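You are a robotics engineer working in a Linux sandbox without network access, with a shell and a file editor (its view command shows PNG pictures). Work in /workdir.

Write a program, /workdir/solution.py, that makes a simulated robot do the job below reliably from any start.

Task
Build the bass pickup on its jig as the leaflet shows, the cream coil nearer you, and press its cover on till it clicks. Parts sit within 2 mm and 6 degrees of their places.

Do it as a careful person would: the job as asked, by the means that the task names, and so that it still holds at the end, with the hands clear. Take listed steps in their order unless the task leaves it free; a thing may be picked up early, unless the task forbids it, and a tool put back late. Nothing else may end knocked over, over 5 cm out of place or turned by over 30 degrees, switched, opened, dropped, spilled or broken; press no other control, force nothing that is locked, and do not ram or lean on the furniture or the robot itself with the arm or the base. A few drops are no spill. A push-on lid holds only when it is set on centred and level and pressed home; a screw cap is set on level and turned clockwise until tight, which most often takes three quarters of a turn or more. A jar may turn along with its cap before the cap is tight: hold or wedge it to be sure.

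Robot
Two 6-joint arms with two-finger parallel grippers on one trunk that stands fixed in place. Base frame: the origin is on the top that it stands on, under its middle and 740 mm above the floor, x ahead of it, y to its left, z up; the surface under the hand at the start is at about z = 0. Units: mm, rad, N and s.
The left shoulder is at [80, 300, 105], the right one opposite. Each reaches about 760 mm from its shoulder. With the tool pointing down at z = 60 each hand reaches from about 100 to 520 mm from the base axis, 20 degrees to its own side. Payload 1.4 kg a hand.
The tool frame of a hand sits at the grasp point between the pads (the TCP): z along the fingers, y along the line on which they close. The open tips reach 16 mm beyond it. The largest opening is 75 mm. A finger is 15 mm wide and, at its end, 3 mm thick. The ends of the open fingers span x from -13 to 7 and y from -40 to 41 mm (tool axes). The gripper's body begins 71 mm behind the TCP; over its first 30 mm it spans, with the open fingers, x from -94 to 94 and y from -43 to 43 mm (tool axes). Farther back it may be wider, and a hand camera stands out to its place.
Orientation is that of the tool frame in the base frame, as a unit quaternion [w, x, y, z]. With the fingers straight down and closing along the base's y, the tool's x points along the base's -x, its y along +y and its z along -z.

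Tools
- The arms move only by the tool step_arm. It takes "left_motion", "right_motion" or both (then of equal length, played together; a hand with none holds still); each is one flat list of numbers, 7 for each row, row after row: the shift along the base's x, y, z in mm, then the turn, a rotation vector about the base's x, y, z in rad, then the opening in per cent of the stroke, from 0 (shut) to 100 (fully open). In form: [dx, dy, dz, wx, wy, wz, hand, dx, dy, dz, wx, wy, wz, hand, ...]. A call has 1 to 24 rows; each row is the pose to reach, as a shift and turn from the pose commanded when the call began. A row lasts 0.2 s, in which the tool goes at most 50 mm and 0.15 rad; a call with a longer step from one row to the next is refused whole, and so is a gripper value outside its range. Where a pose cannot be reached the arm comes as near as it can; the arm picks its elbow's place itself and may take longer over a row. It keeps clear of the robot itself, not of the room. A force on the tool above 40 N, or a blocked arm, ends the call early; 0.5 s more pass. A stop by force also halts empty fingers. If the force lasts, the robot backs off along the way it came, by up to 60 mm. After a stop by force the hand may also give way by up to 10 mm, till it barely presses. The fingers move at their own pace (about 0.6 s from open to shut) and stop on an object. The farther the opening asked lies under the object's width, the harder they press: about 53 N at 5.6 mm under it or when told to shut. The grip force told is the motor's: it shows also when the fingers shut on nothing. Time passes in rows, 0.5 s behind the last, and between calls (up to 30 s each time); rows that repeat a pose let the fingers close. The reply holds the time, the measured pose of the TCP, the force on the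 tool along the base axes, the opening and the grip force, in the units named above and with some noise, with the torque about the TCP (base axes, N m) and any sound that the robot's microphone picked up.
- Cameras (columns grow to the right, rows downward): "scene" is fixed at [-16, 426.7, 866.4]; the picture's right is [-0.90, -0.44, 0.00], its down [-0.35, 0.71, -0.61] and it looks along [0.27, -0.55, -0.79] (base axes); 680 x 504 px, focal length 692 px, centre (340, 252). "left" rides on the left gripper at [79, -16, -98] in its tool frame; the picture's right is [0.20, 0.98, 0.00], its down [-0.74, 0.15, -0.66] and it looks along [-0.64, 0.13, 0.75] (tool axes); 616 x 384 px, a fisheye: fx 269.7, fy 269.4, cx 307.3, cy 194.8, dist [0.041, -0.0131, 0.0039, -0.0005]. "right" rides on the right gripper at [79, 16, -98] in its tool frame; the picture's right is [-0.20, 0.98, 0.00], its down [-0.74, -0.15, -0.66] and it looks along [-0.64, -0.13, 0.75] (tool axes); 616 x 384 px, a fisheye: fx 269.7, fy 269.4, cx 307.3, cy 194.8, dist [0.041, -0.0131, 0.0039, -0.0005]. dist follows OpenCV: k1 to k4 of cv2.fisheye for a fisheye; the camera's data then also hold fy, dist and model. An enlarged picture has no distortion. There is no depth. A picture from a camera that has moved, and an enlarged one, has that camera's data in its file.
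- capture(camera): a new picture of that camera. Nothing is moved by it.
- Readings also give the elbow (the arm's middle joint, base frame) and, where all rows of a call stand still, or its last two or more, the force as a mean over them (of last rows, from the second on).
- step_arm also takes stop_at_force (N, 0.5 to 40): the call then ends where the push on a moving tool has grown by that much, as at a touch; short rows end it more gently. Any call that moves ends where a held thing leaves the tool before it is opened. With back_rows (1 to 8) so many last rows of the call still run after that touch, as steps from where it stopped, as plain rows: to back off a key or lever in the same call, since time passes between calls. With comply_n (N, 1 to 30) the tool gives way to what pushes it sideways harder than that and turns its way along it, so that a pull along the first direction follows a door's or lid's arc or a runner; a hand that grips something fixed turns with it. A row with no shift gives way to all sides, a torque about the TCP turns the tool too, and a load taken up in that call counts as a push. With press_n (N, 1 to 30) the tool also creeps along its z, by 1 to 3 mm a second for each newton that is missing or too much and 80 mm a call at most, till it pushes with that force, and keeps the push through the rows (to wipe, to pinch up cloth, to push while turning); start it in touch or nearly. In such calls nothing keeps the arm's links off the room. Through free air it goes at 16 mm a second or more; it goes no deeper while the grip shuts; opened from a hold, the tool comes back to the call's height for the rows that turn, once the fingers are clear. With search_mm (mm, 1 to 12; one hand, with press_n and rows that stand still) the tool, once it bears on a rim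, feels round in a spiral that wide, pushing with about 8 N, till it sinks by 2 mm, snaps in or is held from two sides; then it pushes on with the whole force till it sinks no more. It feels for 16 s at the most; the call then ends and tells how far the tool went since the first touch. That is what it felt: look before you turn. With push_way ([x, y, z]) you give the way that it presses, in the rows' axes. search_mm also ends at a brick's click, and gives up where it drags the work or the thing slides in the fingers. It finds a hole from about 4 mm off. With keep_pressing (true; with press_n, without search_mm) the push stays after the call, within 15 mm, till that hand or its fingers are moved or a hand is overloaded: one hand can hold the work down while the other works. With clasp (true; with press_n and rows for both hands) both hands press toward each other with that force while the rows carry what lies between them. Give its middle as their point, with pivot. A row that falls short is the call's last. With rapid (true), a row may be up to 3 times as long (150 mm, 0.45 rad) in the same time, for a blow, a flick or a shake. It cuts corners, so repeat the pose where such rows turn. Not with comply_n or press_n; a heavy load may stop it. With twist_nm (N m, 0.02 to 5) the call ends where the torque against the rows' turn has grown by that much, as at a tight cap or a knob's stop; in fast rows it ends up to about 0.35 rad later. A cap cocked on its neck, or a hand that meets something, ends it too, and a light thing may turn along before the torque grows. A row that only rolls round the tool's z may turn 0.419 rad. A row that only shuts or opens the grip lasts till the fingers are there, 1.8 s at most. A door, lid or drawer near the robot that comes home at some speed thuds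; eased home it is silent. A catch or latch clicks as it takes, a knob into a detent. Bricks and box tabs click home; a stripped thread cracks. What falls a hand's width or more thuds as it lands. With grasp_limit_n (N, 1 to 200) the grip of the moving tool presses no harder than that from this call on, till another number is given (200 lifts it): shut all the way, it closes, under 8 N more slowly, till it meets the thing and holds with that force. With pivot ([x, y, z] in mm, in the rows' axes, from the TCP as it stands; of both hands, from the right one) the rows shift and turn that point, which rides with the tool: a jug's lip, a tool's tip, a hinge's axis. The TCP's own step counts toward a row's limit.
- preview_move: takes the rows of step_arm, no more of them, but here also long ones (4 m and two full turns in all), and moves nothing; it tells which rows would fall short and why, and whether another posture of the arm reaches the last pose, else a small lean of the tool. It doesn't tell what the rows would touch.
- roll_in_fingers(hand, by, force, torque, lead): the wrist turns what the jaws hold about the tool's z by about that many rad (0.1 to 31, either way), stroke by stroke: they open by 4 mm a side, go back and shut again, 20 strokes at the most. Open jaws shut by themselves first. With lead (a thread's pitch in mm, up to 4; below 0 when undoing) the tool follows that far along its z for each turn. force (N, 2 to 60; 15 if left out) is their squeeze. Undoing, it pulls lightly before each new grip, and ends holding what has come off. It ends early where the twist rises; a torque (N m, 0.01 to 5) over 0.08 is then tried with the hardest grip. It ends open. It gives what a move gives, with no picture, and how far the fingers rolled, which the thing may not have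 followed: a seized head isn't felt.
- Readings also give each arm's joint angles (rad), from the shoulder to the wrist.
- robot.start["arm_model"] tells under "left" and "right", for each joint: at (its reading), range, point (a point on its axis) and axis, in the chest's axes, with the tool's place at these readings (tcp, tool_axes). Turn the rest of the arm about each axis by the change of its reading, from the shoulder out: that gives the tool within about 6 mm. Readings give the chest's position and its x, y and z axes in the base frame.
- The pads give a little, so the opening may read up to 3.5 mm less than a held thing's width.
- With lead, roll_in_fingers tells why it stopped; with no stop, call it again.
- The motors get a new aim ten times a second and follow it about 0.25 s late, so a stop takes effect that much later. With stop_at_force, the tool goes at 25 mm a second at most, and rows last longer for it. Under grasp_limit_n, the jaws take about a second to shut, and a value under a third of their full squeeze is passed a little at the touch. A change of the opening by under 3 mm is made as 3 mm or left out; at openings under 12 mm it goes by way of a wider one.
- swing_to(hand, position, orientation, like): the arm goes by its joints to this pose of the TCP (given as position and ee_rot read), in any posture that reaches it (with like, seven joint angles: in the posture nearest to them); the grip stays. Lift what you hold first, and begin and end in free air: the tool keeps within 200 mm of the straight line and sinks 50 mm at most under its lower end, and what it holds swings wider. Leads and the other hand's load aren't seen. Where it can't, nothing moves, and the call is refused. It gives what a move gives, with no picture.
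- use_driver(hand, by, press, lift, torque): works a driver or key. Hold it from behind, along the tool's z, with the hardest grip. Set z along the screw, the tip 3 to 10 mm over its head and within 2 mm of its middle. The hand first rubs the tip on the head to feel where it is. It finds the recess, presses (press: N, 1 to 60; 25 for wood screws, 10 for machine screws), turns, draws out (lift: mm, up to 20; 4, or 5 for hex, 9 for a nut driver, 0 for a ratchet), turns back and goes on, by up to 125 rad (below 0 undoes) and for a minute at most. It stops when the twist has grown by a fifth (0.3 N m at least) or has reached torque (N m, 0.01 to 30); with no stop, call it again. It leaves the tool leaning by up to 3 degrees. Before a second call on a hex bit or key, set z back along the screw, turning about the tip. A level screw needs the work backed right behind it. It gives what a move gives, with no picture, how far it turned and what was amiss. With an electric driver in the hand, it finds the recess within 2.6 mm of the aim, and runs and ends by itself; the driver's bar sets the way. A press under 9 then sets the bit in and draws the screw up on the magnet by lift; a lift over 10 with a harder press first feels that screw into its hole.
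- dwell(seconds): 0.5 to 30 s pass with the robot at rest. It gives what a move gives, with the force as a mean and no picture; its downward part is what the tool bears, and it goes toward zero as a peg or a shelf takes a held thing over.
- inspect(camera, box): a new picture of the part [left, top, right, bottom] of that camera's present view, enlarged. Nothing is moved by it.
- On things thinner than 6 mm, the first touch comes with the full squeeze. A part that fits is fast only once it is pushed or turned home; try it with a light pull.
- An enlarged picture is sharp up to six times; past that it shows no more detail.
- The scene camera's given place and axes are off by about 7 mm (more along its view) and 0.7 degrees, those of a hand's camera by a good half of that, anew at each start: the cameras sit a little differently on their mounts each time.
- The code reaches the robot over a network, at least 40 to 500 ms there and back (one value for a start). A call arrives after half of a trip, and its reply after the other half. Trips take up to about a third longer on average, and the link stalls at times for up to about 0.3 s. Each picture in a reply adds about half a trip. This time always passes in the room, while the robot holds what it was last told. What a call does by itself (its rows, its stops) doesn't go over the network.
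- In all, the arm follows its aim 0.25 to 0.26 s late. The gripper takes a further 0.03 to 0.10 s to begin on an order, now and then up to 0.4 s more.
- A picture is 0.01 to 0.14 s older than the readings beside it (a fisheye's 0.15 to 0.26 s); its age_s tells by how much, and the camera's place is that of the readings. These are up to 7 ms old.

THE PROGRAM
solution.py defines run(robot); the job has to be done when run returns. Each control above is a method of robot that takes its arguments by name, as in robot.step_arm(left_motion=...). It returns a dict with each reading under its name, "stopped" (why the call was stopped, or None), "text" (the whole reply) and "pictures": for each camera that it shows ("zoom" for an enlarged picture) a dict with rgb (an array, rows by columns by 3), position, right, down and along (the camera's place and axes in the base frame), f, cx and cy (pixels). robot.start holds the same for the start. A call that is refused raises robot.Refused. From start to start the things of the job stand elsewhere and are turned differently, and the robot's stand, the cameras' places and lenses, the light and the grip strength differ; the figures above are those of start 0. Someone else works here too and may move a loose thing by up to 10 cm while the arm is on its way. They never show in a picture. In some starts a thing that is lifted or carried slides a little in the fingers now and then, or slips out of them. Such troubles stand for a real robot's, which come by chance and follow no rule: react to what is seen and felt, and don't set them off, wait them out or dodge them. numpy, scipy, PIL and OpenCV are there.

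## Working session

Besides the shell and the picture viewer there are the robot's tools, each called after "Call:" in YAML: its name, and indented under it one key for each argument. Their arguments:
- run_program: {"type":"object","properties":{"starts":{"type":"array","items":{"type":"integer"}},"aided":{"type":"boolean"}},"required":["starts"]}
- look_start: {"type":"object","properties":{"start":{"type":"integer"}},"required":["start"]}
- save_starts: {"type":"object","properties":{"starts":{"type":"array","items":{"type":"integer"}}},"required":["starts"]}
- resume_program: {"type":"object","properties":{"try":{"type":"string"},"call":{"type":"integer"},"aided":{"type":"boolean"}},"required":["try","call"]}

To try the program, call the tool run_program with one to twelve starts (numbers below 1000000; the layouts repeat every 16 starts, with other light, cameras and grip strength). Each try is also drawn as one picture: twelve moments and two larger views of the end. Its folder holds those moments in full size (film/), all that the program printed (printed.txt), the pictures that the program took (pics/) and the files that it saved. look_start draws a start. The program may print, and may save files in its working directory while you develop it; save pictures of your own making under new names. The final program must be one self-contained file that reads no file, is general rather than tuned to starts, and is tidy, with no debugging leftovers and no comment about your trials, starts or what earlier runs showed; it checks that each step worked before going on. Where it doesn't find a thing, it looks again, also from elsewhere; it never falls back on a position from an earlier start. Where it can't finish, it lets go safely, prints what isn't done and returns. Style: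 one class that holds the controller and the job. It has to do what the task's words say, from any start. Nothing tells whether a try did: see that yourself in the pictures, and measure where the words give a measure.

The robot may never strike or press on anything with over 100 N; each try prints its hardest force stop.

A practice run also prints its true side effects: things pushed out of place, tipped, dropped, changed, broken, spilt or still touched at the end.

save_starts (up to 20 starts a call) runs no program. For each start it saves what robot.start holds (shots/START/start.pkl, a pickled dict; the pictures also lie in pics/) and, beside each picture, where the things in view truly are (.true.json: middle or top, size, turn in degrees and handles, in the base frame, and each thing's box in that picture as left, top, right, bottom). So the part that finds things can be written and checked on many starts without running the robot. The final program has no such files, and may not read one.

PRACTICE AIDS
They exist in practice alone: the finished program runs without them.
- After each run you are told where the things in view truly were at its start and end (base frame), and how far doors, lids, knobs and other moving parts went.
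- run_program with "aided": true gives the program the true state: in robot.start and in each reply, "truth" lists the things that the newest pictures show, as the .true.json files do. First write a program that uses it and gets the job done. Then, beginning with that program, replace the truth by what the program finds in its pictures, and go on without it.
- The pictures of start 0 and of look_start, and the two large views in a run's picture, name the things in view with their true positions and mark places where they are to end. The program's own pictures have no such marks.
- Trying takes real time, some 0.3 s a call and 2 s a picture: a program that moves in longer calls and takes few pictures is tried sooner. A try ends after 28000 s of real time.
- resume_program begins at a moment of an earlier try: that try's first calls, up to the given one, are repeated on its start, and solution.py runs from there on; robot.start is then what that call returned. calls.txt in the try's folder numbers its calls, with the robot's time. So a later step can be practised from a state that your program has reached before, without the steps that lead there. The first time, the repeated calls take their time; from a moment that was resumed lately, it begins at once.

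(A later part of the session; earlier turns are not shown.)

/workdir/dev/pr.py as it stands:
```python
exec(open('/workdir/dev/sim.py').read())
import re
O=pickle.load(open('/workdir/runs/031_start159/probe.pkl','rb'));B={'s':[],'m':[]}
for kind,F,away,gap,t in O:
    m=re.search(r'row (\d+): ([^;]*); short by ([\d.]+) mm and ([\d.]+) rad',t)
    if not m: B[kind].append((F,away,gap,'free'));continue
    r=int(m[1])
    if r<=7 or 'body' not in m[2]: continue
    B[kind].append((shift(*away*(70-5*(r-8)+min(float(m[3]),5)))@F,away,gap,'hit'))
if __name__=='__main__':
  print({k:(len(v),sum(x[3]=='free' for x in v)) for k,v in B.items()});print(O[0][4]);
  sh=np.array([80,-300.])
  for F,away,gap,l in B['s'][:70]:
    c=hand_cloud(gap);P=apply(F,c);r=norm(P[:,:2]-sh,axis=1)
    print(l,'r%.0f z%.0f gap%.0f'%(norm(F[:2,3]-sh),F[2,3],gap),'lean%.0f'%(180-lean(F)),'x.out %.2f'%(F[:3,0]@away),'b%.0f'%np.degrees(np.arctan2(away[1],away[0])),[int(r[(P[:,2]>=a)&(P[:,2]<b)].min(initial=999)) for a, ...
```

```bash
cd /workdir; cat dev/src/e_see.py dev/src/f_find.py
```

```text
    # ---------------------------------------------------------------------- seeing

    def look(self, box=WIDE):
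        view = make_view(self.robot.inspect(camera="right", box=box)["pictures"]["zoom"])
        view.q, view.gap = self.q, self.gap
        self.set_camera(view)
        self.seen(view)  #D
        return view

    def set_camera(self, view):
        """Gives a view its camera's pose, and masks the hand out of it."""
        hand = self.pose_at(view.q + self.errors)
        view.camera, view.mask = hand @ self.mount, np.zeros_like(view.mask)
        view.mask = masked(view, [apply(hand, body) for body in hand_bodies(view.gap)])

    def open_edges(self, view, part):
        """The edges of a part that no other thing hides in a view."""
        eye = view.camera[:3, 3]
        edges = pole_edges(apply(inv(part.pose), eye)) if part.kind == "pole" else KINDS[part.kind].edges
        for thing in self.things:
            if thing is not part and norm(thing.pose[:2, 3] - part.pose[:2, 3]) < 220 and thing.kind != "bench":
                edges = edges[~hidden_by(thing, eye, apply(part.pose, edges[:, :3]))]
        return edges

    def fit(self, view, part, sigma, reach=4, moved=np.eye(4)):
        fit = fit_edges(view, part.pose @ moved, self.open_edges(view, part), sigma, reach=reach)
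        self.fitted(view, part, fit)  #D
        return fit

    def locate(self, part, views, sigma, reach, least=0.5):
        """Refines a part's pose from the views that show `least` of it; tells how well each agrees."""
        fits = []
        for view in views:
            if in_sight(view.mask, pixels(view, apply(part.pose, KINDS[part.kind].edges[:, :3]))).mean() > least:
                fits.append(self.fit(view, part, sigma, reach))
        information, pull = np.diag(0.1 / sigma ** 2), np.zeros(6)
        for fit in fits:
            W = weight_of(4 * fit.information, spread(0.3, 0.3, 0.2, 0.2)) * (fit.share / max(f.share + 1e-6 for f in fits)) ** 4
            information, pull = information + W.T @ W, pull + W.T @ W @ offset(part.pose, fit.pose)
        part.pose = nudge(part.pose, np.linalg.solve(information, pull))
        return [fit.share for fit in fits if fit.count > 20]

    def survey(self, aside=0):
        """Takes pictures of the whole bench, from places that lie `aside` degrees off the usual ones."""
        self.rise()
        self.set_opening(0)
        self.views = []
        for radius, bearing, yaw, tilt, z in SURVEY:
            self.travel(self.shoulder @ turn(bearing - aside) @ shift(radius - aside, 0, z) @ turn(0, -tilt) @ turn(yaw) @ DOWN)
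            self.views.append(self.look())

    def find_jig(self):
        edges, options = KINDS["jig"].edges, []
        for view in self.views:
            for score, pose in match_outline(view, edges, JIG, 1, (0.95, 1.02)):
                fit = fit_edges(view, pose, edges, spread(10, 10, 4, 5), reach=9)
                if fit.share > 0.8 and fit.count > 90:
                    options.append((score * fit.share * fit.count, fit.pose))
        if not options:
            raise self.Setback("the jig was not found")
        pose = max(options, key=lambda option: option[0])[1]
        self.jig = new_thing("jig", shift(*pose[:2, 3]) @ turn(heading(pose) % 180 - 180))

    def see_fingers(self):
        """Where the camera sees the fingers: their pose in its frame and a weight, for each opening."""
        mount, sights = self.mount, []
        for width in (75, 15, 0):
            self.set_opening(width)
            view = self.look(FINGERS)
            view.camera, view.mask = mount, np.zeros_like(view.mask)
            edges = finger_edges(self.gap if width else -2.22)
            pose = np.eye(4) if sights else slide_onto(view, np.eye(4), edges, view.mask, 60, np.arange(0.88, 1.13, 0.02))
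            fit = fit_edges(view, pose, edges, spread(4, 4, 0.4, 0.4), reach=3 if sights else 6)
            self.note("fingers", fit.share)  #D
            mount = inv(fit.pose) @ mount
            sights.append((inv(mount), weight_of(4 * fit.information, spread(0.03, 0.03, 0.05, 0.05))))
        return sights

    def calibrate(self):
        """Finds the joints' errors, the camera's place on the hand and the jig's pose together."""
        views, edges = list(self.views), KINDS["jig"].edges
        jig, mount = self.jig.pose, self.mount
        for out, z, yaw, pitch, roll in ((25, 80, -45, 0, 0), (25, 65, 0, 0, 0), (10, 65, 45, -15, 0),
                                         (15, 65, 90, 0, 0), (15, 65, 130, 0, -10), (-45, 62, 20, 0, 0)):
            pose = shift(*jig[:2, 3], z) @ turn(yaw) @ shift(out) @ turn(0, pitch, roll) @ DOWN
            if self.within_reach(pose):
                self.travel(pose)
                views.append(self.look())
        fingers = self.see_fingers()

        def model(x):
            return np.r_[0, x[:5]], nudge(mount, x[5:11]), nudge(jig, [*x[11:13], 0, 0, 0, x[13]])

        def misfit(x):
            errors, camera, pose = model(x)
            return np.concatenate([W @ offset(self.pose_at(q + errors) @ camera @ seen, pose) for q, seen, W in sights]
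                                  + [W @ offset(camera @ seen, np.eye(4)) for seen, W in fingers]
                                  + [x[:5] / np.radians([0.4, 1, 1.3, 1.3, 3]), x[5:8] / 5, x[8:11] / 0.006])

        x = np.zeros(14)
        for rough in (True, False):
            sights = []
            for view in views:
                pose = self.jig.pose
                if len(visible_edges(view, pose, edges, view.mask)[0]) > 100:
                    pose = slide_onto(view, pose, edges, view.mask, 44, (0.95, 1, 1.05)) if rough else pose
                    fit = fit_edges(view, pose, edges, spread(10, 10, 4, 5), reach=9 if rough else 3)
                    if fit.share > 0.8:
                        sights.append((view.q, inv(view.camera) @ fit.pose,
                                       weight_of(fit.information, spread(0.6, 0.4, 0.15, 0.15))))
            if len(sights) < 4:
                raise self.Setback("the jig showed in too few pictures to calibrate the arm")
            x = least_squares(misfit, x, x_scale="jac", loss="soft_l1").x
            self.errors, self.mount, self.jig.pose = model(x)
            for view in views:
                self.set_camera(view)
        self.note("cal", len(sights), np.degrees(x[:5]), x[5:8], self.jig.pose[:2, 3], np.std(misfit(x)))  #D
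        self.wood = np.nanmedian([colour_at(view, apply(self.jig.pose, KINDS["jig"].face)) for view in views], axis=0)
        self.jig.built = True
        self.things.append(self.jig)
        self.take_in(self.reading)

    def sight_build(self, view):
        """The move that takes the jig and the parts built on it to where a view shows them."""
        hand = shift(*(view.camera @ inv(self.mount))[:3, 3])
        group = [thing for thing in self.things if thing.built and thing.kind != "pole"]
        edges = np.vstack([carried(inv(hand) @ thing.pose, self.open_edges(view, thing)) for thing in group])
        fit = fit_around(view, hand, edges, spread(2, 0.8, 0.3, 0.4), 6)
        self.fitted(view, None, fit, edges)  #D
        if fit.share < 0.45:
            raise self.Setback("the jig does not show where it was")
        return fit.pose @ inv(hand)

    def sight_held(self, view):
        """Measures anew how the held part lies in the fingers, allowing that it has slid or tipped."""
        part, kind = self.held, KINDS[self.held.kind]
        steady = np.r_[0.4, 0.15, 0.2, np.radians([0.6, 0.3, 0.3])]
        options = [(0, self.fit(view, part, steady, 3))]
        if options[0][1].share < 0.92:
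            options += [(0.025 * abs(x), self.fit(view, part, steady * [3, 1, 1, 1, 1, 1], 3, shift(x)))
                        for x in (-3.2, -1.6, 1.6, 3.2)]
        if max(fit.share for _, fit in options) < 0.83:
            slides = product(np.arange(-4, min(kind.top - kind.grip, 13), 2), (0, -6, 6))
            moves = [shift(z=kind.grip - z) @ turn(0, pitch) @ shift(z=-kind.grip) for z, pitch in slides]
            options += [(0.2, self.fit(view, part, steady * [3, 1, 6, 1, 6, 1], 4, move)) for move in moves]
        fit = max(options, key=lambda option: option[1].share - option[0])[1]
        self.note("held", fit.share, offset(part.pose, fit.pose) * [1, 1, 1, 57, 57, 57], [max([f.share for h, f in options if a <= h <= b], default=0) for a, b in ((0, 0), (.01, .1), (.11, 1))])  #D
        if fit.share < 0.4:
            raise self.Setback(f"the {part.kind} does not show in the fingers")
        part.pose, part.grasp = fit.pose, inv(self.hand) @ fit.pose

    # --------------------------------------------------------------------- finding

    def has_tint(self, kind, rgb):
        red, green, blue = np.moveaxis(rgb / self.wood + 1e-3, -1, 0)
        tint = np.stack([(red + green + blue) / 3, green / red, blue / green, red * blue / green ** 2], -1)
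        return ((tint > KINDS[kind].tint[0]) & (tint < KINDS[kind].tint[1])).all(-1)

    def search(self, kind, views, scales):
        """The places where the views show a loose part of this kind, the likeliest first."""
        model, hits, found = KINDS[kind], [], []
        may_lean = kind == "plate" or len(scales) > 3
        tilts = ((0, 0), (0, 12), (0, -12), (10, 0), (-10, 0)) if may_lean else ((0, 0),)
        sigma = spread(4, 6, 6 if may_lean else 2, 3)

        def likely(rgb):
            tinted = np.float32(self.has_tint(kind, cv2.GaussianBlur(rgb, (0, 0), 0.8)))
            return np.minimum(cv2.GaussianBlur(tinted, (0, 0), model.width / 4) / 0.4, 1)

        for view in views:
            peaks = [(score, pose) for score, pose in match_outline(view, model.edges, model.level, 20, scales, likely)
                     if score > 0.2 and self.has_tint(kind, colour_at(view, apply(pose, model.face)))
                     and self.inland(pose[:3, 3]) > -model.width / 2
                     and all(norm(pose[:2, 3] - other.pose[:2, 3]) > 15 for other in self.parts(kind, built=True))]
            for score, pose in peaks[:2 + 2 * model.count]:
                fits = [fit_edges(view, pose @ turn(0, *tilt), model.edges, sigma) for tilt in tilts]
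                fit = max(fits, key=lambda fit: fit.share)
                hits.append((np.sqrt(score) * fit.share ** 3, fit.pose))
        for rating, pose in sorted(hits, key=lambda hit: -hit[0])[:12]:
            part = new_thing(kind, pose)
            if rating > 0.1 and all(norm(pose[:2, 3] - other.pose[:2, 3]) > 8 for other in found):
                shares = self.locate(part, views, sigma / 2, 4)
                part.rating = rating * np.mean(shares + [0.6])
                middle = apply(part.pose, (0, 0, model.top / 2))
                if -3 < middle[2] < 60 and self.clearance(middle + [0, 0, 4]) > -1:
                    found.append(part)
        return sorted(found, key=lambda part: -part.rating)

    def grid(self, step):
        """Points of the bench's top within the arm's reach."""
        xs, ys = np.arange(-200, 520, step), np.arange(-190, 500, step)
        return apply(self.shoulder, np.stack(np.meshgrid(xs, ys, [0]), -1)[:, :, 0])

    def find_mat(self):
        grid = self.grid(2) + [0, 0, 8]
        green = overhead(self.views, grid, lambda rgb: np.float32(rgb[..., 1] > rgb[..., ::2].max(2) + 1))[0]
        x, y = np.meshgrid(np.arange(-210, 211, 2), np.arange(-210, 211, 2))
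        options = []
        for yaw in range(0, 360, 2):
            along, across = apply(turn(-yaw), np.stack([x, y, 0 * x], -1)).transpose(2, 0, 1)[:2]
            inside = np.maximum(np.abs(along) - 190, np.abs(across) - 62)
            rack = (np.abs(along - 128) < 62) & (np.abs(across - 15) < 39)
            score = cv2.filter2D(green, -1, np.float32((inside < 12) * np.where((inside < 0) & ~rack, 1, -1)),
                                 borderType=cv2.BORDER_CONSTANT)
            options.append((score.max(), yaw, grid.reshape(-1, 3)[score.argmax(), :2]))
        score, yaw, place = max(options, key=lambda option: option[0])
        self.note("mat", score, yaw, place)  #D
        if score > 3000:
            mat = new_thing("mat", shift(*place) @ turn(yaw))
            self.locate(mat, self.views, spread(3, 0.5, 0.1, 1), 6, 0.3)
            mat.pose = shift(*mat.pose[:2, 3]) @ turn(heading(mat.pose))
            self.things.append(mat)

    def find_poles(self, views, grid):
        """Grey discs and stripes on the bench or the mat, as poles with their ratings."""
        balance = np.float32([1, 0.77, 0.53] / self.wood)
        level = np.median([np.median((view.rgb * balance).mean(2)[view.mask == 0]) for view in views])

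        def steel(rgb):
            rgb = rgb * balance
            return np.sqrt(np.clip((1.5 * rgb.min(2) - 0.5 * rgb.max(2)) / level, 0, 2.2))

        floor = np.zeros(grid.shape[:2])
        for mat, z in product(self.parts("mat"), (8, 15)):
            floor[distances(mat, grid + [0, 0, z - 3]) < -2 * (z > 8)] = z
        yaws = range(0, 180, 15)
        standing, lying = (overhead(views, grid + (floor + z)[..., None] * [0, 0, 1], steel) for z in (24, 7))
        ratings = np.array([stands_out(standing[0], 0, 0) * standing[1]]
                           + [stands_out(lying[0], np.radians(yaw), 7.5) * lying[1] for yaw in yaws])
        best, poles = ratings.max(0), []
        while best.max() > 0.1:
            row, column = np.unravel_index(best.argmax(), best.shape)
            choice, pose = ratings[:, row, column].argmax(), shift(*grid[row, column, :2], floor[row, column])
            if choice:
                pose = pose @ shift(z=4.75) @ turn(yaws[choice - 1], 90) @ shift(z=-12)
            poles.append(new_thing("pole", pose))
            poles[-1].rating = best.max()
            cv2.circle(best, (int(column), int(row)), 20 if choice else 11, 0, -1)
        return [pole for pole in poles if self.on_open_ground(apply(pole.pose, (0, 0, 12)))]

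    def on_open_ground(self, point):
        others = [thing for thing in self.things if thing.kind not in ("bench", "mat", "pole")]
        return all(distances(thing, point[:2].tolist() + [thing.pose[2, 3] + 1]) > 3 for thing in others)

    def find_borders(self, grid):
        """Finds the straight lines at which the bench's wood ends, ahead and on the right."""
        balance = np.float32([1, 0.77, 0.53] / self.wood)
        colour, seen = overhead(self.views, grid, lambda rgb: 1 - (rgb * balance).min(2) / ((rgb * balance).max(2) + 1e-4))
        wood = np.clip(colour / 0.25, 0, 1)
        for mat in self.parts("mat"):
            wood[distances(mat, grid + [0, 0, 1]) < 6] = 1
        wood[seen < 0.5] = np.nan
        self.borders = []
        for outward, axis, step in ((0, 1, 3), (-90, 0, -3)):
            drop = np.nan_to_num(np.roll(wood, step, axis) - np.roll(wood, -step, axis))[4:-4, 4:-4].ravel()
            normals = [turn(yaw)[:3, 0] for yaw in np.arange(outward - 12, outward + 12)]
            beyond = np.maximum((grid[4:-4, 4:-4].reshape(-1, 3) - self.jig.pose[:3, 3]) @ np.transpose(normals), 0)
            lengths = np.array([np.bincount(cells, drop, 900)[100:900] for cells in beyond.T.astype(int)])
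            lengths = cv2.GaussianBlur(lengths, (7, 1), 0)
            if lengths.max() > 70:
                first = np.argmax(lengths.max(0) > 0.7 * lengths.max())
                k, distance = np.unravel_index(lengths[:, :first + 6].argmax(), (len(normals), first + 6))
                self.borders.append((normals[k], normals[k] @ self.jig.pose[:3, 3] + distance + 100))
                self.note("border", normals[k], self.borders[-1][1], lengths.max())  #D

    def find_parts(self, thorough=False):
        """Makes the map of the loose things anew from the survey's views."""
        self.things = [thing for thing in self.things if thing.built or thing.kind in ("bench", "trunk", "shoulder")]
        grid = self.grid(1)
        self.find_mat()
        self.find_borders(grid)
        for kind in ("plate", "cover", "black coil", "cream coil", "magnet", "spacer"):
            wanted = KINDS[kind].count - len(self.parts(kind, built=True))
            if wanted:
                scales = (0.96, 1, 1.05, 1.1, 1.16) if thorough else (0.98, 1.04) if kind == "plate" else (1,)
                found = self.search(kind, self.views, scales)
                self.note("found", kind, *[np.r_[p.pose[:3, 3], p.rating] for p in found[:wanted + 1]])  #D
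                self.things += found[:wanted]
        poles = [pole for pole in self.find_poles(self.views, grid)
                 if self.inland(apply(pole.pose, (0, 0, 12))) > (7 if lean(pole.pose) > 45 else -7)]
        self.note("poles", *["%d,%d,%d:%.2f" % (*apply(p.pose, (0, 0, 12)), p.rating) for p in poles[:12]])  #D
        self.things += poles[:11 - len(self.parts("pole", built=True))]

    def choose(self, kind):
        """The loose part of this kind to take next; the bench is searched again unless one is surely known."""
        for least, thorough in ((0.35, False), (0.25, True), (0, None)):
            parts = [part for part in self.parts(kind) if part.rating > least and part.misses < 3]
            if parts:
                return min(parts, key=lambda part: (part.misses, part.rating < 0.35, lean(part.pose) > 45, -part.rating))
            if thorough is not None:
                self.survey(12 * thorough)
                self.find_parts(thorough)
        raise self.Setback(f"no {kind} was found")

    def track_pole(self, view, pole, rough):
        """Fits a loose pole from many starts, as its chamfers and reflections offer false edges."""
        poses, fits = [pole.pose], []
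        if rough and pole.pose[2, 3] < 25:
            middle = apply(pole.pose, (0, 0, 12))
            grid = np.stack(np.meshgrid(np.arange(-45, 46), np.arange(-45, 46), [0]), -1)[:, :, 0] + middle * [1, 1, 0]
            near = [other for other in self.find_poles([view], grid) if norm(apply(other.pose, (0, 0, 12)) - middle) < 14]
            poses += [min(self.alike("pole", other.pose), key=lambda pose: norm(offset(pose, pole.pose)[3:]))
                      for other in near[:1]]
        for pole.pose in poses:
            if lean(pole.pose) < 45:
                sigma = spread(3, 0.3 if rough else 1.5, 0.1, 0.1)
            else:
                sigma = np.r_[0.3, 3, 3, np.radians([10, 0.1, 0.1])]
            edges = self.open_edges(view, pole)
            for move in product(np.linspace(-3.2, 3.2, 5), np.linspace(-3.9, 3.9, 7)):
                start = shift(*view.camera[:3, :2] @ move) @ pole.pose
                fits.append((fit_edges(view, start, edges, sigma, reach=3, mean=pole.pose), 0.025 * norm(move)))
        pole.pose = poses[0]
        return max(fits, key=lambda fit: fit[0].share - fit[1])[0]

    def track_part(self, view, part, rough, felt=False):
        """Fits a loose part, which may have been moved; one picture hardly tells a lean, so level is preferred."""
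        sigma = spread(4, 3, 3, 4) if rough else spread(1.5, 0.1, 3, 1.5) if felt else spread(2, 2, 1.5, 2)
        edges = self.open_edges(view, part)
        fit = fit_around(view, part.pose, edges, sigma, 9 if rough else 4)
        if fit.share < 0.85 and rough:
            self.forget(part)
            for other in self.search(part.kind, [view], (0.96, 1, 1.05))[:2]:
                found = self.fit(view, other, sigma)
                if found.share > fit.share + 0.08:
                    fit, edges = found, self.open_edges(view, other)
            self.things.append(part)
        level = shift(*fit.pose[:3, 3]) @ turn(heading(fit.pose))
        level = fit_edges(view, level, edges, sigma * [1, 1, 1, 0.15, 0.15, 1])
        return level if lean(part.pose) < 4 and level.share > fit.share - 0.08 else fit

    def track(self, part, view, rough):
        """Corrects a loose part's pose from a new picture; tells whether it lay about where it was expected."""
        fit = (self.track_pole if part.kind == "pole" else self.track_part)(view, part, rough)
        self.fitted(view, part, fit)  #D
        self.note("track", fit.share, lean(fit.pose), fit.pose[2, 3])  #D
        if part.kind == "pole" and not rough and (fit.share < 0.6 or fit.count < 20):
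            return True
        if fit.share < (0.6 if part.kind == "pole" else 0.7):
            self.forget(part)
            raise self.Setback(f"the {part.kind} is not where it was seen")
        moved, part.pose = offset(part.pose, fit.pose), fit.pose
        return norm(moved[:3]) < 8 and norm(moved[3:]) < (0.3 if part.kind == "pole" else 0.09)
```

```bash
cd /workdir; cat dev/src/c_vision.py dev/src/z_dev.py; python3 dev/pr.py
```

```text
# ------------------------------------------------------------------------------ vision

def make_view(picture):
    """A picture made ready for measuring; its camera is where the robot reads it."""
    camera = frame(squared([picture["right"], picture["down"], picture["along"]]), picture["position"])
    return Record(rgb=cv2.GaussianBlur(picture["rgb"].astype(np.float32), (0, 0), 0.6), f=picture["f"],
                  centre=np.array([picture["cx"], picture["cy"]]) - 0.5, camera=camera,
                  mask=np.zeros(picture["rgb"].shape[:2], np.uint8))


def project(view, points):
    """Pixels of points that are given in the camera's frame."""
    return view.f * points[..., :2] / np.maximum(points[..., 2:], 1) + view.centre


def pixels(view, points):
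    return project(view, apply(inv(view.camera), points))


def on_plane(view, pixel, z):
    ray = np.r_[(pixel - view.centre) / view.f, 1] @ view.camera[:3, :3].T
    return view.camera[:3, 3] + ray * (z - view.camera[2, 3]) / min(ray[2], -0.05)


def masked(view, bodies, margin=3):
    """The view's mask with the outlines of these convex bodies added."""
    mask = view.mask.copy()
    for body in bodies:
        hull = cv2.convexHull(np.rint(np.clip(pixels(view, body), -3000, 3000)).astype(np.int32))
        cv2.fillConvexPoly(mask, hull, 1)
        cv2.polylines(mask, [hull], True, 1, 2 * margin)
    return mask


def in_sight(mask, u):
    size = np.array(mask.shape[::-1])
    cell = np.clip(np.rint(u), 0, size - 1).astype(int)
    return ((u > 3) & (u < size - 4)).all(-1) & (mask[cell[..., 1], cell[..., 0]] == 0)


def visible_edges(view, pose, edges, mask):
    """The model's points that the camera sees: rows, camera coordinates, pixels, image normals."""
    seen = inv(view.camera) @ pose
    X = apply(seen, edges[:, :3])
    u = project(view, X)
    along = project(view, X + 0.05 * edges[:, 3:6] @ seen[:3, :3].T) - u
    along /= norm(along, axis=1, keepdims=True) + 1e-12
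    eye = inv(seen)[:3, 3] - edges[:, :3]
    facing = (eye * edges[:, 6:9]).sum(1) / norm(eye, axis=1)
    ok = in_sight(mask, u) & ((edges[:, 9] == TOP) | (facing > 0.15))
    return edges[ok], X[ok], u[ok], np.c_[along[:, 1], -along[:, 0]][ok]


def nearest_edges(view, u, normals, reach):
    """How far along its normal each pixel lies from the likeliest edge, and a weight for it."""
    steps = np.arange(-np.ceil(2.5 * reach + 2), np.ceil(2.5 * reach + 2) + 0.01, 0.5)
    along = np.c_[-normals[:, 1], normals[:, 0]]
    profile = 0
    for side in (-1.5, 0, 1.5):
        xy = (u[:, None] + side * along[:, None] + steps[None, :, None] * normals[:, None]).astype(np.float32)
        profile = profile + cv2.remap(view.rgb, xy[..., 0], xy[..., 1], cv2.INTER_CUBIC,
                                      borderMode=cv2.BORDER_REPLICATE) / 3
    slope = norm(profile[:, 2:] - profile[:, :-2], axis=2)
    contrast = slope[:, 1:-1] * 8 / np.sqrt(np.maximum(profile[:, 2:-2].mean(2), 0) + 6)
    peak = (slope[:, 1:-1] >= slope[:, :-2]) & (slope[:, 1:-1] > slope[:, 2:]) & (contrast > 2)
    steps = steps[2:-2]
    score = peak * np.sqrt(np.minimum(contrast, 25)) * np.exp(-0.5 * (steps / (1.3 * reach)) ** 2)
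    best, rows = score.argmax(1), np.arange(len(u))
    a, b, c = (slope[rows, best + k] for k in range(3))
    gap = steps[best] + 0.25 * np.clip((a - c) / np.minimum(a - 2 * b + c, -1e-6), -1, 1)
    return gap, peak[rows, best] * contrast[rows, best] / (contrast[rows, best] + 4)


def fit_edges(view, pose, edges, sigma, mask=None, reach=4, mean=None):
    """Moves a model onto the picture's edges, held near `mean` by the deviations `sigma`.

    The result tells the pose, the share of the visible model that lies on edges, the number of
    visible points, and the information that the picture gave about the pose.
    """
    mask = view.mask if mask is None else mask
    mean = pose if mean is None else mean
    prior = np.diag(1 / sigma ** 2)
    for scale in [s for s in (12, 9, 6, 4, 3, 2, 1.5, 1, 1, 0.8) if s <= reach]:
        model, X, u, normals = visible_edges(view, pose, edges, mask)
        if len(u) < 8:
            return Record(pose=pose, share=0.0, count=0, information=prior * 0)
        gap, weight = nearest_edges(view, u, normals, scale)
        pull = np.c_[normals, -(normals * X[:, :2]).sum(1) / X[:, 2]] * view.f / X[:, 2:]
        pull = pull @ view.camera[:3, :3].T @ pose[:3, :3]
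        J = np.c_[pull, np.cross(model[:, :3], pull)]
        home, step = offset(pose, mean), np.zeros(6)
        for _ in range(4):
            w = weight / (1 + ((gap - J @ step) / (0.6 * scale)) ** 2) ** 2 / scale ** 2
            information = (J.T * w) @ J
            step = np.linalg.solve(information + prior, (J.T * w) @ gap + prior @ home)
        pose = nudge(pose, step)
    share = np.average((weight > 0) & (np.abs(gap - J @ step) < 1), weights=1 - 0.75 * model[:, 9])
    return Record(pose=pose, share=share, count=len(u), information=information)


def directions(rgb, blur):
    """Edge directions as complex numbers of twice the normal's angle; strong edges reach 1."""
    tone = np.sqrt(rgb + 6) * 16
    detail = cv2.GaussianBlur(tone, (0, 0), 0.7) - 0.9 * cv2.GaussianBlur(tone, (0, 0), 2.5)
    slope = (cv2.Sobel(detail, -1, 1, 0) + 1j * cv2.Sobel(detail, -1, 0, 1)) / 8
    field = (slope ** 2).sum(2)
    field /= np.abs(field) + 4
    return cv2.GaussianBlur(field.real.copy(), (0, 0), blur) + 1j * cv2.GaussianBlur(field.imag.copy(), (0, 0), blur)


def slide_onto(view, pose, edges, mask, radius, scales=(1,)):
    """The pose, moved across the line of sight by up to `radius` pixels, that best meets edges."""
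    field = directions(view.rgb, 1.5) * (mask == 0)
    grid = np.arange(-radius, radius + 1, 2)
    moves = np.array(list(product(grid, grid)))
    eye, options = view.camera[:3, 3], []
    for scale in scales:
        near = frame(pose[:3, :3], eye + (pose[:3, 3] - eye) / scale)
        _, _, u, normals = visible_edges(view, near, edges, mask)
        if len(u) < 8:
            continue
        cells = np.clip(np.rint(u).astype(int) + moves[:, None], 0, np.array(mask.shape[::-1]) - 1)
        score = (field[cells[..., 1], cells[..., 0]] @ (normals[:, 0] - 1j * normals[:, 1]) ** 2).real / len(u)
        depth = apply(inv(view.camera), near[:3, 3])[2]
        options.append((score.max(), shift(*view.camera[:3, :2] @ moves[score.argmax()] * depth / view.f) @ near))
    return max(options, key=lambda option: option[0])[1] if options else pose


def fit_around(view, pose, edges, sigma, reach):
    """Fits a model where it is expected and, if that leaves doubt, a little way around."""
    fit = fit_edges(view, pose, edges, sigma, reach=reach)
    if fit.share < 0.8:
        other = fit_edges(view, slide_onto(view, pose, edges, view.mask, 30), edges, sigma, reach=3)
        fit = other if other.share > fit.share + 0.05 else fit
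    return fit


def plan_view(view, z, size=480):
    """The view as a map of the level z at 1 mm a pixel: its corner, its tones, where it is valid."""
    ahead = on_plane(view, view.centre - [0, 0.2 * view.f], z)
    corner = np.r_[ahead[:2] - size / 2, z]
    grid = np.stack(np.meshgrid(np.arange(size), np.arange(size), [0]), -1)[:, :, 0] + corner
    u = pixels(view, grid).astype(np.float32)
    density = view.f / norm(ahead - view.camera[:3, 3])
    rgb = cv2.GaussianBlur(view.rgb, (0, 0), 0.4 * density) if density > 1.6 else view.rgb
    plan = cv2.remap(rgb, u[..., 0], u[..., 1], cv2.INTER_LINEAR, borderMode=cv2.BORDER_REPLICATE)
    return corner, plan, in_sight(view.mask, u)


def match_outline(view, edges, z, count, scales, likely=lambda rgb: 1):
    """The best level poses, with their scores, of a part whose top edges lie near the level z.

    `likely` tells from the colours where its middle can be.
    """
    top = edges[edges[:, 9] == TOP]
    corner, plan, valid = plan_view(view, z)
    spectrum = fft.fft2(directions(plan, 1.6) * valid)
    best, choice = np.zeros(valid.shape), np.zeros(valid.shape, int)
    trials = list(product(range(0, 180, 5), scales))
    for k, (yaw, scale) in enumerate(trials):
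        spin = np.exp(1j * np.radians(yaw))
        points = (top[:, 0] + 1j * top[:, 1]) * spin * scale
        stencil = np.zeros(valid.shape, np.complex64)
        np.add.at(stencil, (np.rint(points.imag).astype(int), np.rint(points.real).astype(int)),
                  ((top[:, 6] + 1j * top[:, 7]) * spin) ** 2 / len(top))
        score = fft.ifft2(spectrum * fft.fft2(stencil).conj()).real
        choice[score > best] = k
        best = np.maximum(best, score)
    best *= likely(plan)
    found, eye = [], view.camera[:3, 3]
    for _ in range(count):
        row, column = np.unravel_index(best.argmax(), best.shape)
        yaw, scale = trials[choice[row, column]]
        middle = eye + (corner + [column, row, 0] - eye) / scale
        found.append((best[row, column], shift(*middle) @ turn(yaw) @ shift(z=-np.median(top[:, 2]))))
        cv2.circle(best, (int(column), int(row)), 14, 0, -1)
    return found


def weight_of(information, floor):
    """A matrix that whitens a pose's misfit, which is never trusted beyond the deviations `floor`."""
    variance = np.linalg.inv(information + np.eye(6) * 1e-3) + np.diag(floor ** 2)
    return np.linalg.cholesky(np.linalg.inv(variance)).T


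def colour_at(view, points):
    """The middle colour of the points that are in sight."""
    u = pixels(view, points)
    cells = np.rint(u[in_sight(view.mask, u)]).astype(int)
    return np.median(view.rgb[cells[:, 1], cells[:, 0]], axis=0) + 1 if len(cells) else np.full(3, np.nan)


def overhead(views, grid, feature):
    """A feature of the colours at a grid of points, from the views that look down on them most steeply."""
    total, weight = np.zeros(grid.shape[:2]), np.full(grid.shape[:2], 1e-3)
    for view in views:
        X = apply(inv(view.camera), grid)
        u = project(view, X).astype(np.float32)
        seen = cv2.GaussianBlur(cv2.erode(in_sight(view.mask, u).astype(np.float32), np.ones((9, 9))), (0, 0), 2)
        w = seen * ((view.camera[2, 3] - grid[..., 2]) / norm(X, axis=2)) ** 5
        total += w * cv2.remap(feature(view.rgb), u[..., 0], u[..., 1], cv2.INTER_LINEAR)
        weight += w
    return (total / weight).astype(np.float32), np.minimum(10 * weight, 1)


def stands_out(image, yaw, half):
    """How much brighter than all its sides a pole's end, or a stripe of this half length, is at each pixel."""
    x, y = np.meshgrid(np.arange(-22, 23), np.arange(-22, 23))
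    along, across = x * np.cos(yaw) + y * np.sin(yaw), y * np.cos(yaw) - x * np.sin(yaw)
    beyond = np.abs(along) - half
    gap = np.hypot(np.maximum(beyond, 0), across)

    def mean(region):
        return cv2.filter2D(image, -1, (region / region.sum()).astype(np.float32))

    ends = beyond > np.abs(across)
    sides = (ends & (along > 0), ends & (along < 0), ~ends & (across >= 0), ~ends & (across <= 0))
    around = np.array([mean(side & (gap > 6.5) & (gap < 9.5)) for side in sides])
    inside = np.minimum(mean((gap < 3.2) & (along >= 0)), mean((gap < 3.2) & (along <= 0)))
    return inside - (around.max(0) + around.mean(0)) / 2


import sys, pickle, time, traceback, os
sys.path.insert(0, '/workdir/dev')
np.set_printoptions(precision=2, suppress=True, linewidth=200)


class Counter:
    def __init__(s, r): s.r = r; s.n = 0; s.start = r.start; s.Refused = r.Refused
    def __getattr__(s, k):
        f = getattr(s.r, k)
        def g(**kw):
            s.n += 1
            return f(**kw)
        return g


class Dev(PickupBuilder):
    def __init__(s, robot):
        s.rec = []; s.out = open('notes.txt', 'w'); s.npic = 0
        super().__init__(Counter(robot))
    def note(s, *a):
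        f = lambda x: '%.2f' % x if isinstance(x, (float, np.floating)) else str(np.round(x, 2)) if isinstance(x, (np.ndarray, list)) else str(x)
        print('%d' % s.robot.n, *map(f, a), file=s.out, flush=True)
    def odd(s, options):
        ex = [l for l in s.reading['text'].split('\n') if not l.startswith(('t:', 'left_', 'right_', 'chest', 'right joints allow', 'left joints allow'))]
        if ex or s.reading['stopped']: s.note('!!', s.reading['stopped'], ' / '.join(ex)[:400])
    def seen(s, view):
        view.n = s.robot.n
        s.rec.append(dict(n=view.n, q=view.q, gap=view.gap, camera=view.camera, f=view.f, centre=view.centre, fits=[], held=s.held.kind if s.held else None,
                          things=[(t.kind, t.pose, t.built) for t in s.things]))
    def fitted(s, view, part, fit, edges=None):
        for r in s.rec[::-1]:
            if r['n'] == view.n:
                r['fits'].append((part.kind if part else 'build', view.camera, part.pose if part else None, fit.pose, fit.share, fit.count,
                                  (edges if part is None else s.open_edges(view, part)).astype(np.float32))); break
        if view.n == s.robot.n and VERBOSE: s.note("  fit", part.kind if part else 'build', fit.share, fit.count, *([offset(part.pose, fit.pose) * [1, 1, 1, 57, 57, 57]] if part else []))
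    def save(s):
        pickle.dump(dict(rec=s.rec, errors=s.errors, mount=s.mount, jig=s.jig and s.jig.pose, start={k: v for k, v in s.robot.start.items()},
                         things=[(t.kind, t.pose, t.built) for t in s.things], wood=s.wood, borders=s.borders), open('log.pkl', 'wb'))
    @classmethod
    def resumed(cls, robot, run, call):
        import glob
        L = pickle.load(open(glob.glob('/workdir/runs/' + run.replace('_', '_start'))[0] + '/log.pkl', 'rb'))
        now = robot.start; robot.start = L['start']; s = cls(robot); s.robot.n = call
        s.errors, s.mount = L['errors'], L['mount']
        for k in ('wood',):
            if L.get(k) is not None: setattr(s, k, L[k])
        if isinstance(L.get('borders'), list): s.borders = L['borders']
        r = [r for r in L['rec'] if r['n'] <= call][-1]
        s.things = [new_thing(k, p) for k, p, _ in r['things']]
        for t, (_, _, b) in zip(s.things, r['things']): t.built = b; t.rating = 0.5
        s.jig = s.parts('jig', True)[0]; s.body = s.parts('trunk') + s.parts('shoulder')
        if 'right_ee_rot' not in now: now = robot.dwell(seconds=0.5)
        s.take_in(now); s.opening = 0 if r['held'] else s.gap
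        if r['held']:
            hand = s.pose_at(r['q'] + s.errors)
            s.held = min(s.parts(r['held']), key=lambda t: norm(t.pose[:3, 3] - hand[:3, 3]))
            s.held.grasp = inv(hand) @ s.held.pose; s.held.home = None; s.take_in(now)
        return s


RESUME = None; VERBOSE = False
exec(open('/workdir/dev/hook.py').read())


def run(robot):
    d = Hook.resumed(robot, *RESUME) if RESUME else Hook(robot)
    try:
        d.run()
    except Exception:
        print(traceback.format_exc()[-500:]); d.note(traceback.format_exc()[-600:])
    d.note('END t', d.reading['t']); d.save()
{'s': (152, 16), 'm': (165, 73)}
every row is in reach
free r43 z13 gap38 lean38 x.out -0.58 b41 [32, 26, 41, 53, 82, 83]
hit r121 z12 gap26 lean24 x.out 0.05 b61 [106, 106, 112, 111, 110, 126]
hit r54 z7 gap26 lean43 x.out 0.00 b-11 [42, 44, 60, 67, 99, 126]
hit r113 z16 gap26 lean48 x.out -0.19 b57 [118, 101, 116, 133, 142, 154]
hit r50 z19 gap38 lean50 x.out 0.02 b9 [61, 35, 43, 61, 81, 143]
hit r112 z16 gap38 lean24 x.out -0.15 b51 [127, 91, 97, 97, 102, 117]
hit r82 z21 gap14 lean21 x.out -0.09 b22 [88, 72, 77, 74, 68, 81]
hit r40 z8 gap38 lean51 x.out -0.39 b-11 [30, 27, 53, 74, 78, 77]
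hit r64 z10 gap26 lean30 x.out 0.06 b7 [50, 51, 60, 64, 64, 83]
hit r81 z19 gap26 lean46 x.out -0.61 b37 [81, 75, 91, 112, 150, 83]
free r36 z5 gap14 lean23 x.out -0.81 b-9 [28, 31, 41, 50, 38, 46]
hit r95 z19 gap26 lean44 x.out -0.34 b43 [100, 84, 98, 115, 123, 112]
hit r51 z8 gap26 lean29 x.out -0.67 b47 [36, 38, 48, 52, 87, 73]
hit r64 z18 gap38 lean39 x.out -0.40 b27 [74, 48, 57, 67, 76, 89]
hit r63 z17 gap38 lean36 x.out -0.82 b-0 [62, 60, 76, 91, 123, 37]
hit r46 z17 gap26 lean35 x.out -0.78 b-17 [44, 41, 57, 79, 106, 23]
hit r89 z6 gap14 lean35 x.out -0.80 b47 [82, 91, 106, 123, 79, 58]
hit r88 z11 gap14 lean21 x.out 0.37 b-13 [76, 75, 75, 66, 101, 80]
hit r73 z7 gap14 lean17 x.out -0.64 b34 [62, 63, 64, 54, 83, 65]
free r34 z3 gap38 lean47 x.out -0.67 b-5 [33, 41, 64, 86, 66, 53]
hit r34 z6 gap38 lean29 x.out -0.81 b3 [27, 32, 46, 59, 34, 31]
hit r116 z3 gap14 lean15 x.out -0.27 b50 [105, 106, 104, 94, 101, 108]
free r33 z12 gap38 lean25 x.out -0.88 b5 [27, 28, 37, 46, 36, 39]
hit r119 z15 gap14 lean23 x.out -0.87 b73 [112, 113, 122, 131, 151, 57]
hit r44 z2 gap14 lean21 x.out -0.80 b-12 [35, 41, 47, 54, 42, 49]
hit r47 z4 gap38 lean42 x.out -0.48 b-11 [33, 34, 52, 61, 96, 122]
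hit r65 z18 gap26 lean34 x.out -0.46 b58 [74, 50, 60, 69, 72, 94]
hit r60 z7 gap38 lean34 x.out 0.09 b10 [40, 42, 53, 58, 87, 89]
hit r54 z10 gap14 lean42 x.out -0.50 b51 [44, 46, 63, 75, 101, 114]
hit r107 z21 gap38 lean24 x.out -0.74 b50 [112, 95, 103, 109, 118, 55]
free r32 z13 gap14 lean46 x.out -0.61 b22 [24, 26, 47, 70, 76, 55]
hit r72 z18 gap14 lean24 x.out -0.74 b4 [68, 62, 72, 79, 82, 31]
hit r53 z17 gap38 lean19 x.out -0.66 b13 [44, 34, 40, 45, 48, 60]
hit r74 z5 gap14 lean38 x.out -0.46 b34 [65, 70, 85, 95, 85, 82]
hit r99 z18 gap26 lean23 x.out 0.40 b43 [106, 81, 78, 75, 72, 87]
hit r60 z6 gap14 lean41 x.out -0.83 b27 [54, 61, 78, 93, 64, 37]
hit r64 z7 gap26 lean25 x.out -0.41 b-16 [47, 49, 52, 55, 57, 41]
hit r67 z16 gap38 lean17 x.out -0.73 b34 [79, 48, 51, 49, 51, 61]
hit r72 z12 gap38 lean55 x.out -0.60 b61 [70, 68, 102, 131, 117, 102]
hit r61 z17 gap26 lean46 x.out 0.13 b42 [68, 47, 60, 74, 82, 108]
hit r102 z17 gap26 lean23 x.out -0.25 b55 [112, 86, 92, 91, 90, 105]
hit r56 z6 gap38 lean43 x.out 0.28 b25 [40, 39, 50, 61, 97, 140]
hit r91 z12 gap26 lean17 x.out 0.03 b-9 [75, 76, 75, 66, 94, 76]
hit r74 z19 gap26 lean36 x.out -0.69 b61 [68, 61, 72, 86, 117, 77]
hit r82 z9 gap26 lean58 x.out -0.58 b56 [75, 87, 120, 170, 123, 105]
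hit r49 z10 gap38 lean49 x.out -0.55 b31 [59, 34, 48, 65, 105, 153]
hit r33 z5 gap14 lean50 x.out -0.62 b-15 [28, 34, 55, 72, 84, 105]
hit r98 z5 gap38 lean15 x.out -0.34 b45 [76, 76, 71, 67, 80, 88]
hit r55 z14 gap38 lean41 x.out -0.76 b23 [52, 55, 76, 96, 124, 42]
hit r82 z4 gap26 lean51 x.out -0.63 b67 [77, 94, 121, 166, 115, 95]
hit r62 z9 gap14 lean50 x.out -0.31 b59 [54, 56, 75, 91, 121, 164]
hit r53 z19 gap26 lean34 x.out -0.46 b-3 [60, 38, 49, 61, 67, 49]
hit r62 z8 gap26 lean26 x.out -0.60 b17 [48, 49, 57, 60, 59, 71]
hit r74 z15 gap14 lean28 x.out -0.85 b52 [64, 66, 76, 87, 111, 54]
hit r128 z11 gap38 lean53 x.out -0.33 b86 [138, 114, 135, 150, 195, 221]
hit r86 z8 gap26 lean16 x.out -0.29 b-15 [69, 69, 66, 60, 69, 71]
hit r63 z20 gap14 lean41 x.out 0.40 b1 [66, 54, 59, 69, 74, 99]
free r38 z10 gap26 lean50 x.out -0.63 b16 [32, 37, 65, 93, 73, 56]
hit r94 z5 gap38 lean18 x.out 0.41 b-9 [71, 69, 67, 63, 96, 79]
hit r31 z2 gap38 lean55 x.out -0.48 b20 [21, 23, 51, 70, 100, 123]
hit r93 z21 gap14 lean46 x.out -0.50 b44 [94, 86, 101, 121, 132, 101]
free r38 z2 gap38 lean53 x.out -0.63 b-11 [35, 52, 80, 124, 66, 58]
free r40 z2 gap26 lean53 x.out -0.65 b-12 [37, 51, 80, 98, 75, 69]
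hit r50 z5 gap14 lean47 x.out -0.28 b-4 [41, 49, 65, 76, 104, 143]
hit r111 z20 gap14 lean46 x.out -0.32 b57 [112, 102, 117, 134, 140, 141]
hit r122 z19 gap14 lean23 x.out -0.06 b58 [127, 111, 116, 115, 109, 124]
hit r80 z6 gap14 lean47 x.out -0.48 b36 [72, 80, 102, 121, 107, 83]
hit r57 z3 gap14 lean28 x.out -0.43 b9 [46, 52, 58, 57, 75, 111]
hit r43 z16 gap38 lean26 x.out -0.70 b13 [37, 27, 36, 47, 53, 61]
hit r119 z10 gap26 lean45 x.out 0.06 b64 [106, 106, 122, 132, 165, 207]
```

```bash
cd /workdir; ls runs/030_start159 | head -20; ls shots/15 shots/15/pics; ls runs/031_start159; grep -n "probe" -r dev/*.py | head; cat > dev/pr2.py <<'E'
exec(open('/workdir/dev/pr.py').read().split("if __name__")[0])
import matplotlib
E
python3 -c "import matplotlib; print(matplotlib.__version__)"; cat shots/15/pics/000_scene.true.json | head -c 3000
```

```text
calls.txt
film
film.png
log.pkl
notes.txt
pics
printed.txt
solution.py
shots/15:
pics
start.pkl

shots/15/pics:
000_left.json
000_left.png
000_left.true.json
000_right.json
000_right.png
000_right.true.json
000_scene.json
000_scene.png
000_scene.true.json
calls.txt
film
film.png
log.pkl
notes.txt
pics
printed.txt
probe.pkl
solution.py
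dev/pr.py:3:O=pickle.load(open('/workdir/runs/031_start159/probe.pkl','rb'));B={'s':[],'m':[]}
{"time_s": 0.0, "things": [{"name": "base plate", "centre": [185.0, 16.0, 7.0], "size": [124.0, 54.0, 14.0], "yaw": -179.0, "tilt": 0, "foot_top_z": [0.0, 14.0], "box": [254, 390, 340, 440]}, {"name": "bar magnet", "centre": [274.0, -14.0, 18.0], "size": [68.0, 12.0, 6.0], "yaw": -90.0, "tilt": 0, "foot_top_z": [15.0, 21.0], "box": [231, 354, 257, 397]}, {"name": "maple spacer", "centre": [363.0, -132.0, 18.0], "size": [68.0, 5.0, 6.0], "yaw": -90.0, "tilt": 0, "foot_top_z": [15.0, 21.0], "box": [210, 281, 230, 316]}, {"name": "maple spacer", "centre": [329.0, -132.0, 18.0], "size": [68.0, 5.0, 6.0], "yaw": -90.0, "tilt": 0, "foot_top_z": [15.0, 21.0], "box": [230, 285, 250, 321]}, {"name": "cream coil", "centre": [416.0, -259.0, 7.0], "size": [88.0, 22.0, 13.0], "yaw": -88.0, "tilt": 0, "foot_top_z": [0.0, 13.0], "box": [208, 218, 236, 260]}, {"name": "black coil", "centre": [8.0, -88.0, 7.0], "size": [88.0, 22.0, 13.0], "yaw": 27.0, "tilt": 0, "foot_top_z": [0.0, 13.0], "box": [405, 371, 453, 395]}, {"name": "pole piece", "centre": [351.0, -354.0, 12.0], "size": [10.0, 10.0, 24.0], "yaw": -162.0, "tilt": 0, "foot_top_z": [0.0, 24.0], "box": [274, 200, 280, 213]}, {"name": "pole piece", "centre": [-19.0, -149.0, 12.0], "size": [10.0, 10.0, 24.0], "yaw": 74.0, "tilt": 0, "foot_top_z": [0.0, 24.0], "box": [459, 344, 467, 357]}, {"name": "pole piece", "centre": [338.0, -78.0, 20.0], "size": [10.0, 10.0, 24.0], "yaw": -174.0, "tilt": 0, "foot_top_z": [8.0, 32.0], "box": [217, 321, 225, 335]}, {"name": "pole piece", "centre": [110.0, -238.0, 12.0], "size": [10.0, 10.0, 24.0], "yaw": -140.0, "tilt": 0, "foot_top_z": [0.0, 24.0], "box": [390, 279, 396, 293]}, {"name": "pole piece", "centre":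 [424.0, -78.0, 12.0], "size": [10.0, 10.0, 24.0], "yaw": 7.0, "tilt": 0, "foot_top_z": [0.0, 24.0], "box": [166, 311, 175, 325]}, {"name": "pole piece", "centre": [16.0, -149.0, 12.0], "size": [10.0, 10.0, 24.0], "yaw": -46.0, "tilt": 0, "foot_top_z": [0.0, 24.0], "box": [435, 338, 443, 352]}, {"name": "pole piece", "centre": [257.0, -248.0, 20.0], "size": [10.0, 10.0, 24.0], "yaw": 102.0, "tilt": 0, "foot_top_z": [8.0, 32.0], "box": [304, 252, 311, 265]}, {"name": "pole piece", "centre": [309.0, -167.0, 20.0], "size": [10.0, 10.0, 24.0], "yaw": 174.0, "tilt": 0, "foot_top_z": [8.0, 32.0], "box": [257, 282, 264, 295]}, {"name": "pickup cover", "centre": [202.0, -297.0, 11.0], "size": [96.0, 52.0, 22.0], "yaw": -94.0, "tilt": 0, "foot_top_z": [0.0, 22.0], "box": [323, 221, 371, 276]}, {"name": "leaflet", "centre": [541.0, 423.0, 133.0], "size": [420.0, 193.0, 265.0], "yaw": -90.0, "tilt": 0, "foot_top_z": [0.0, 265.0], "box": [0, 498, 22, 504]}]}Traceback (most recent call last):
  File "<string>", line 1, in <module>
    import matplotlib; print(matplotlib.__version__)
    ^^^^^^^^^^^^^^^^^
ModuleNotFoundError: No module named 'matplotlib'
```

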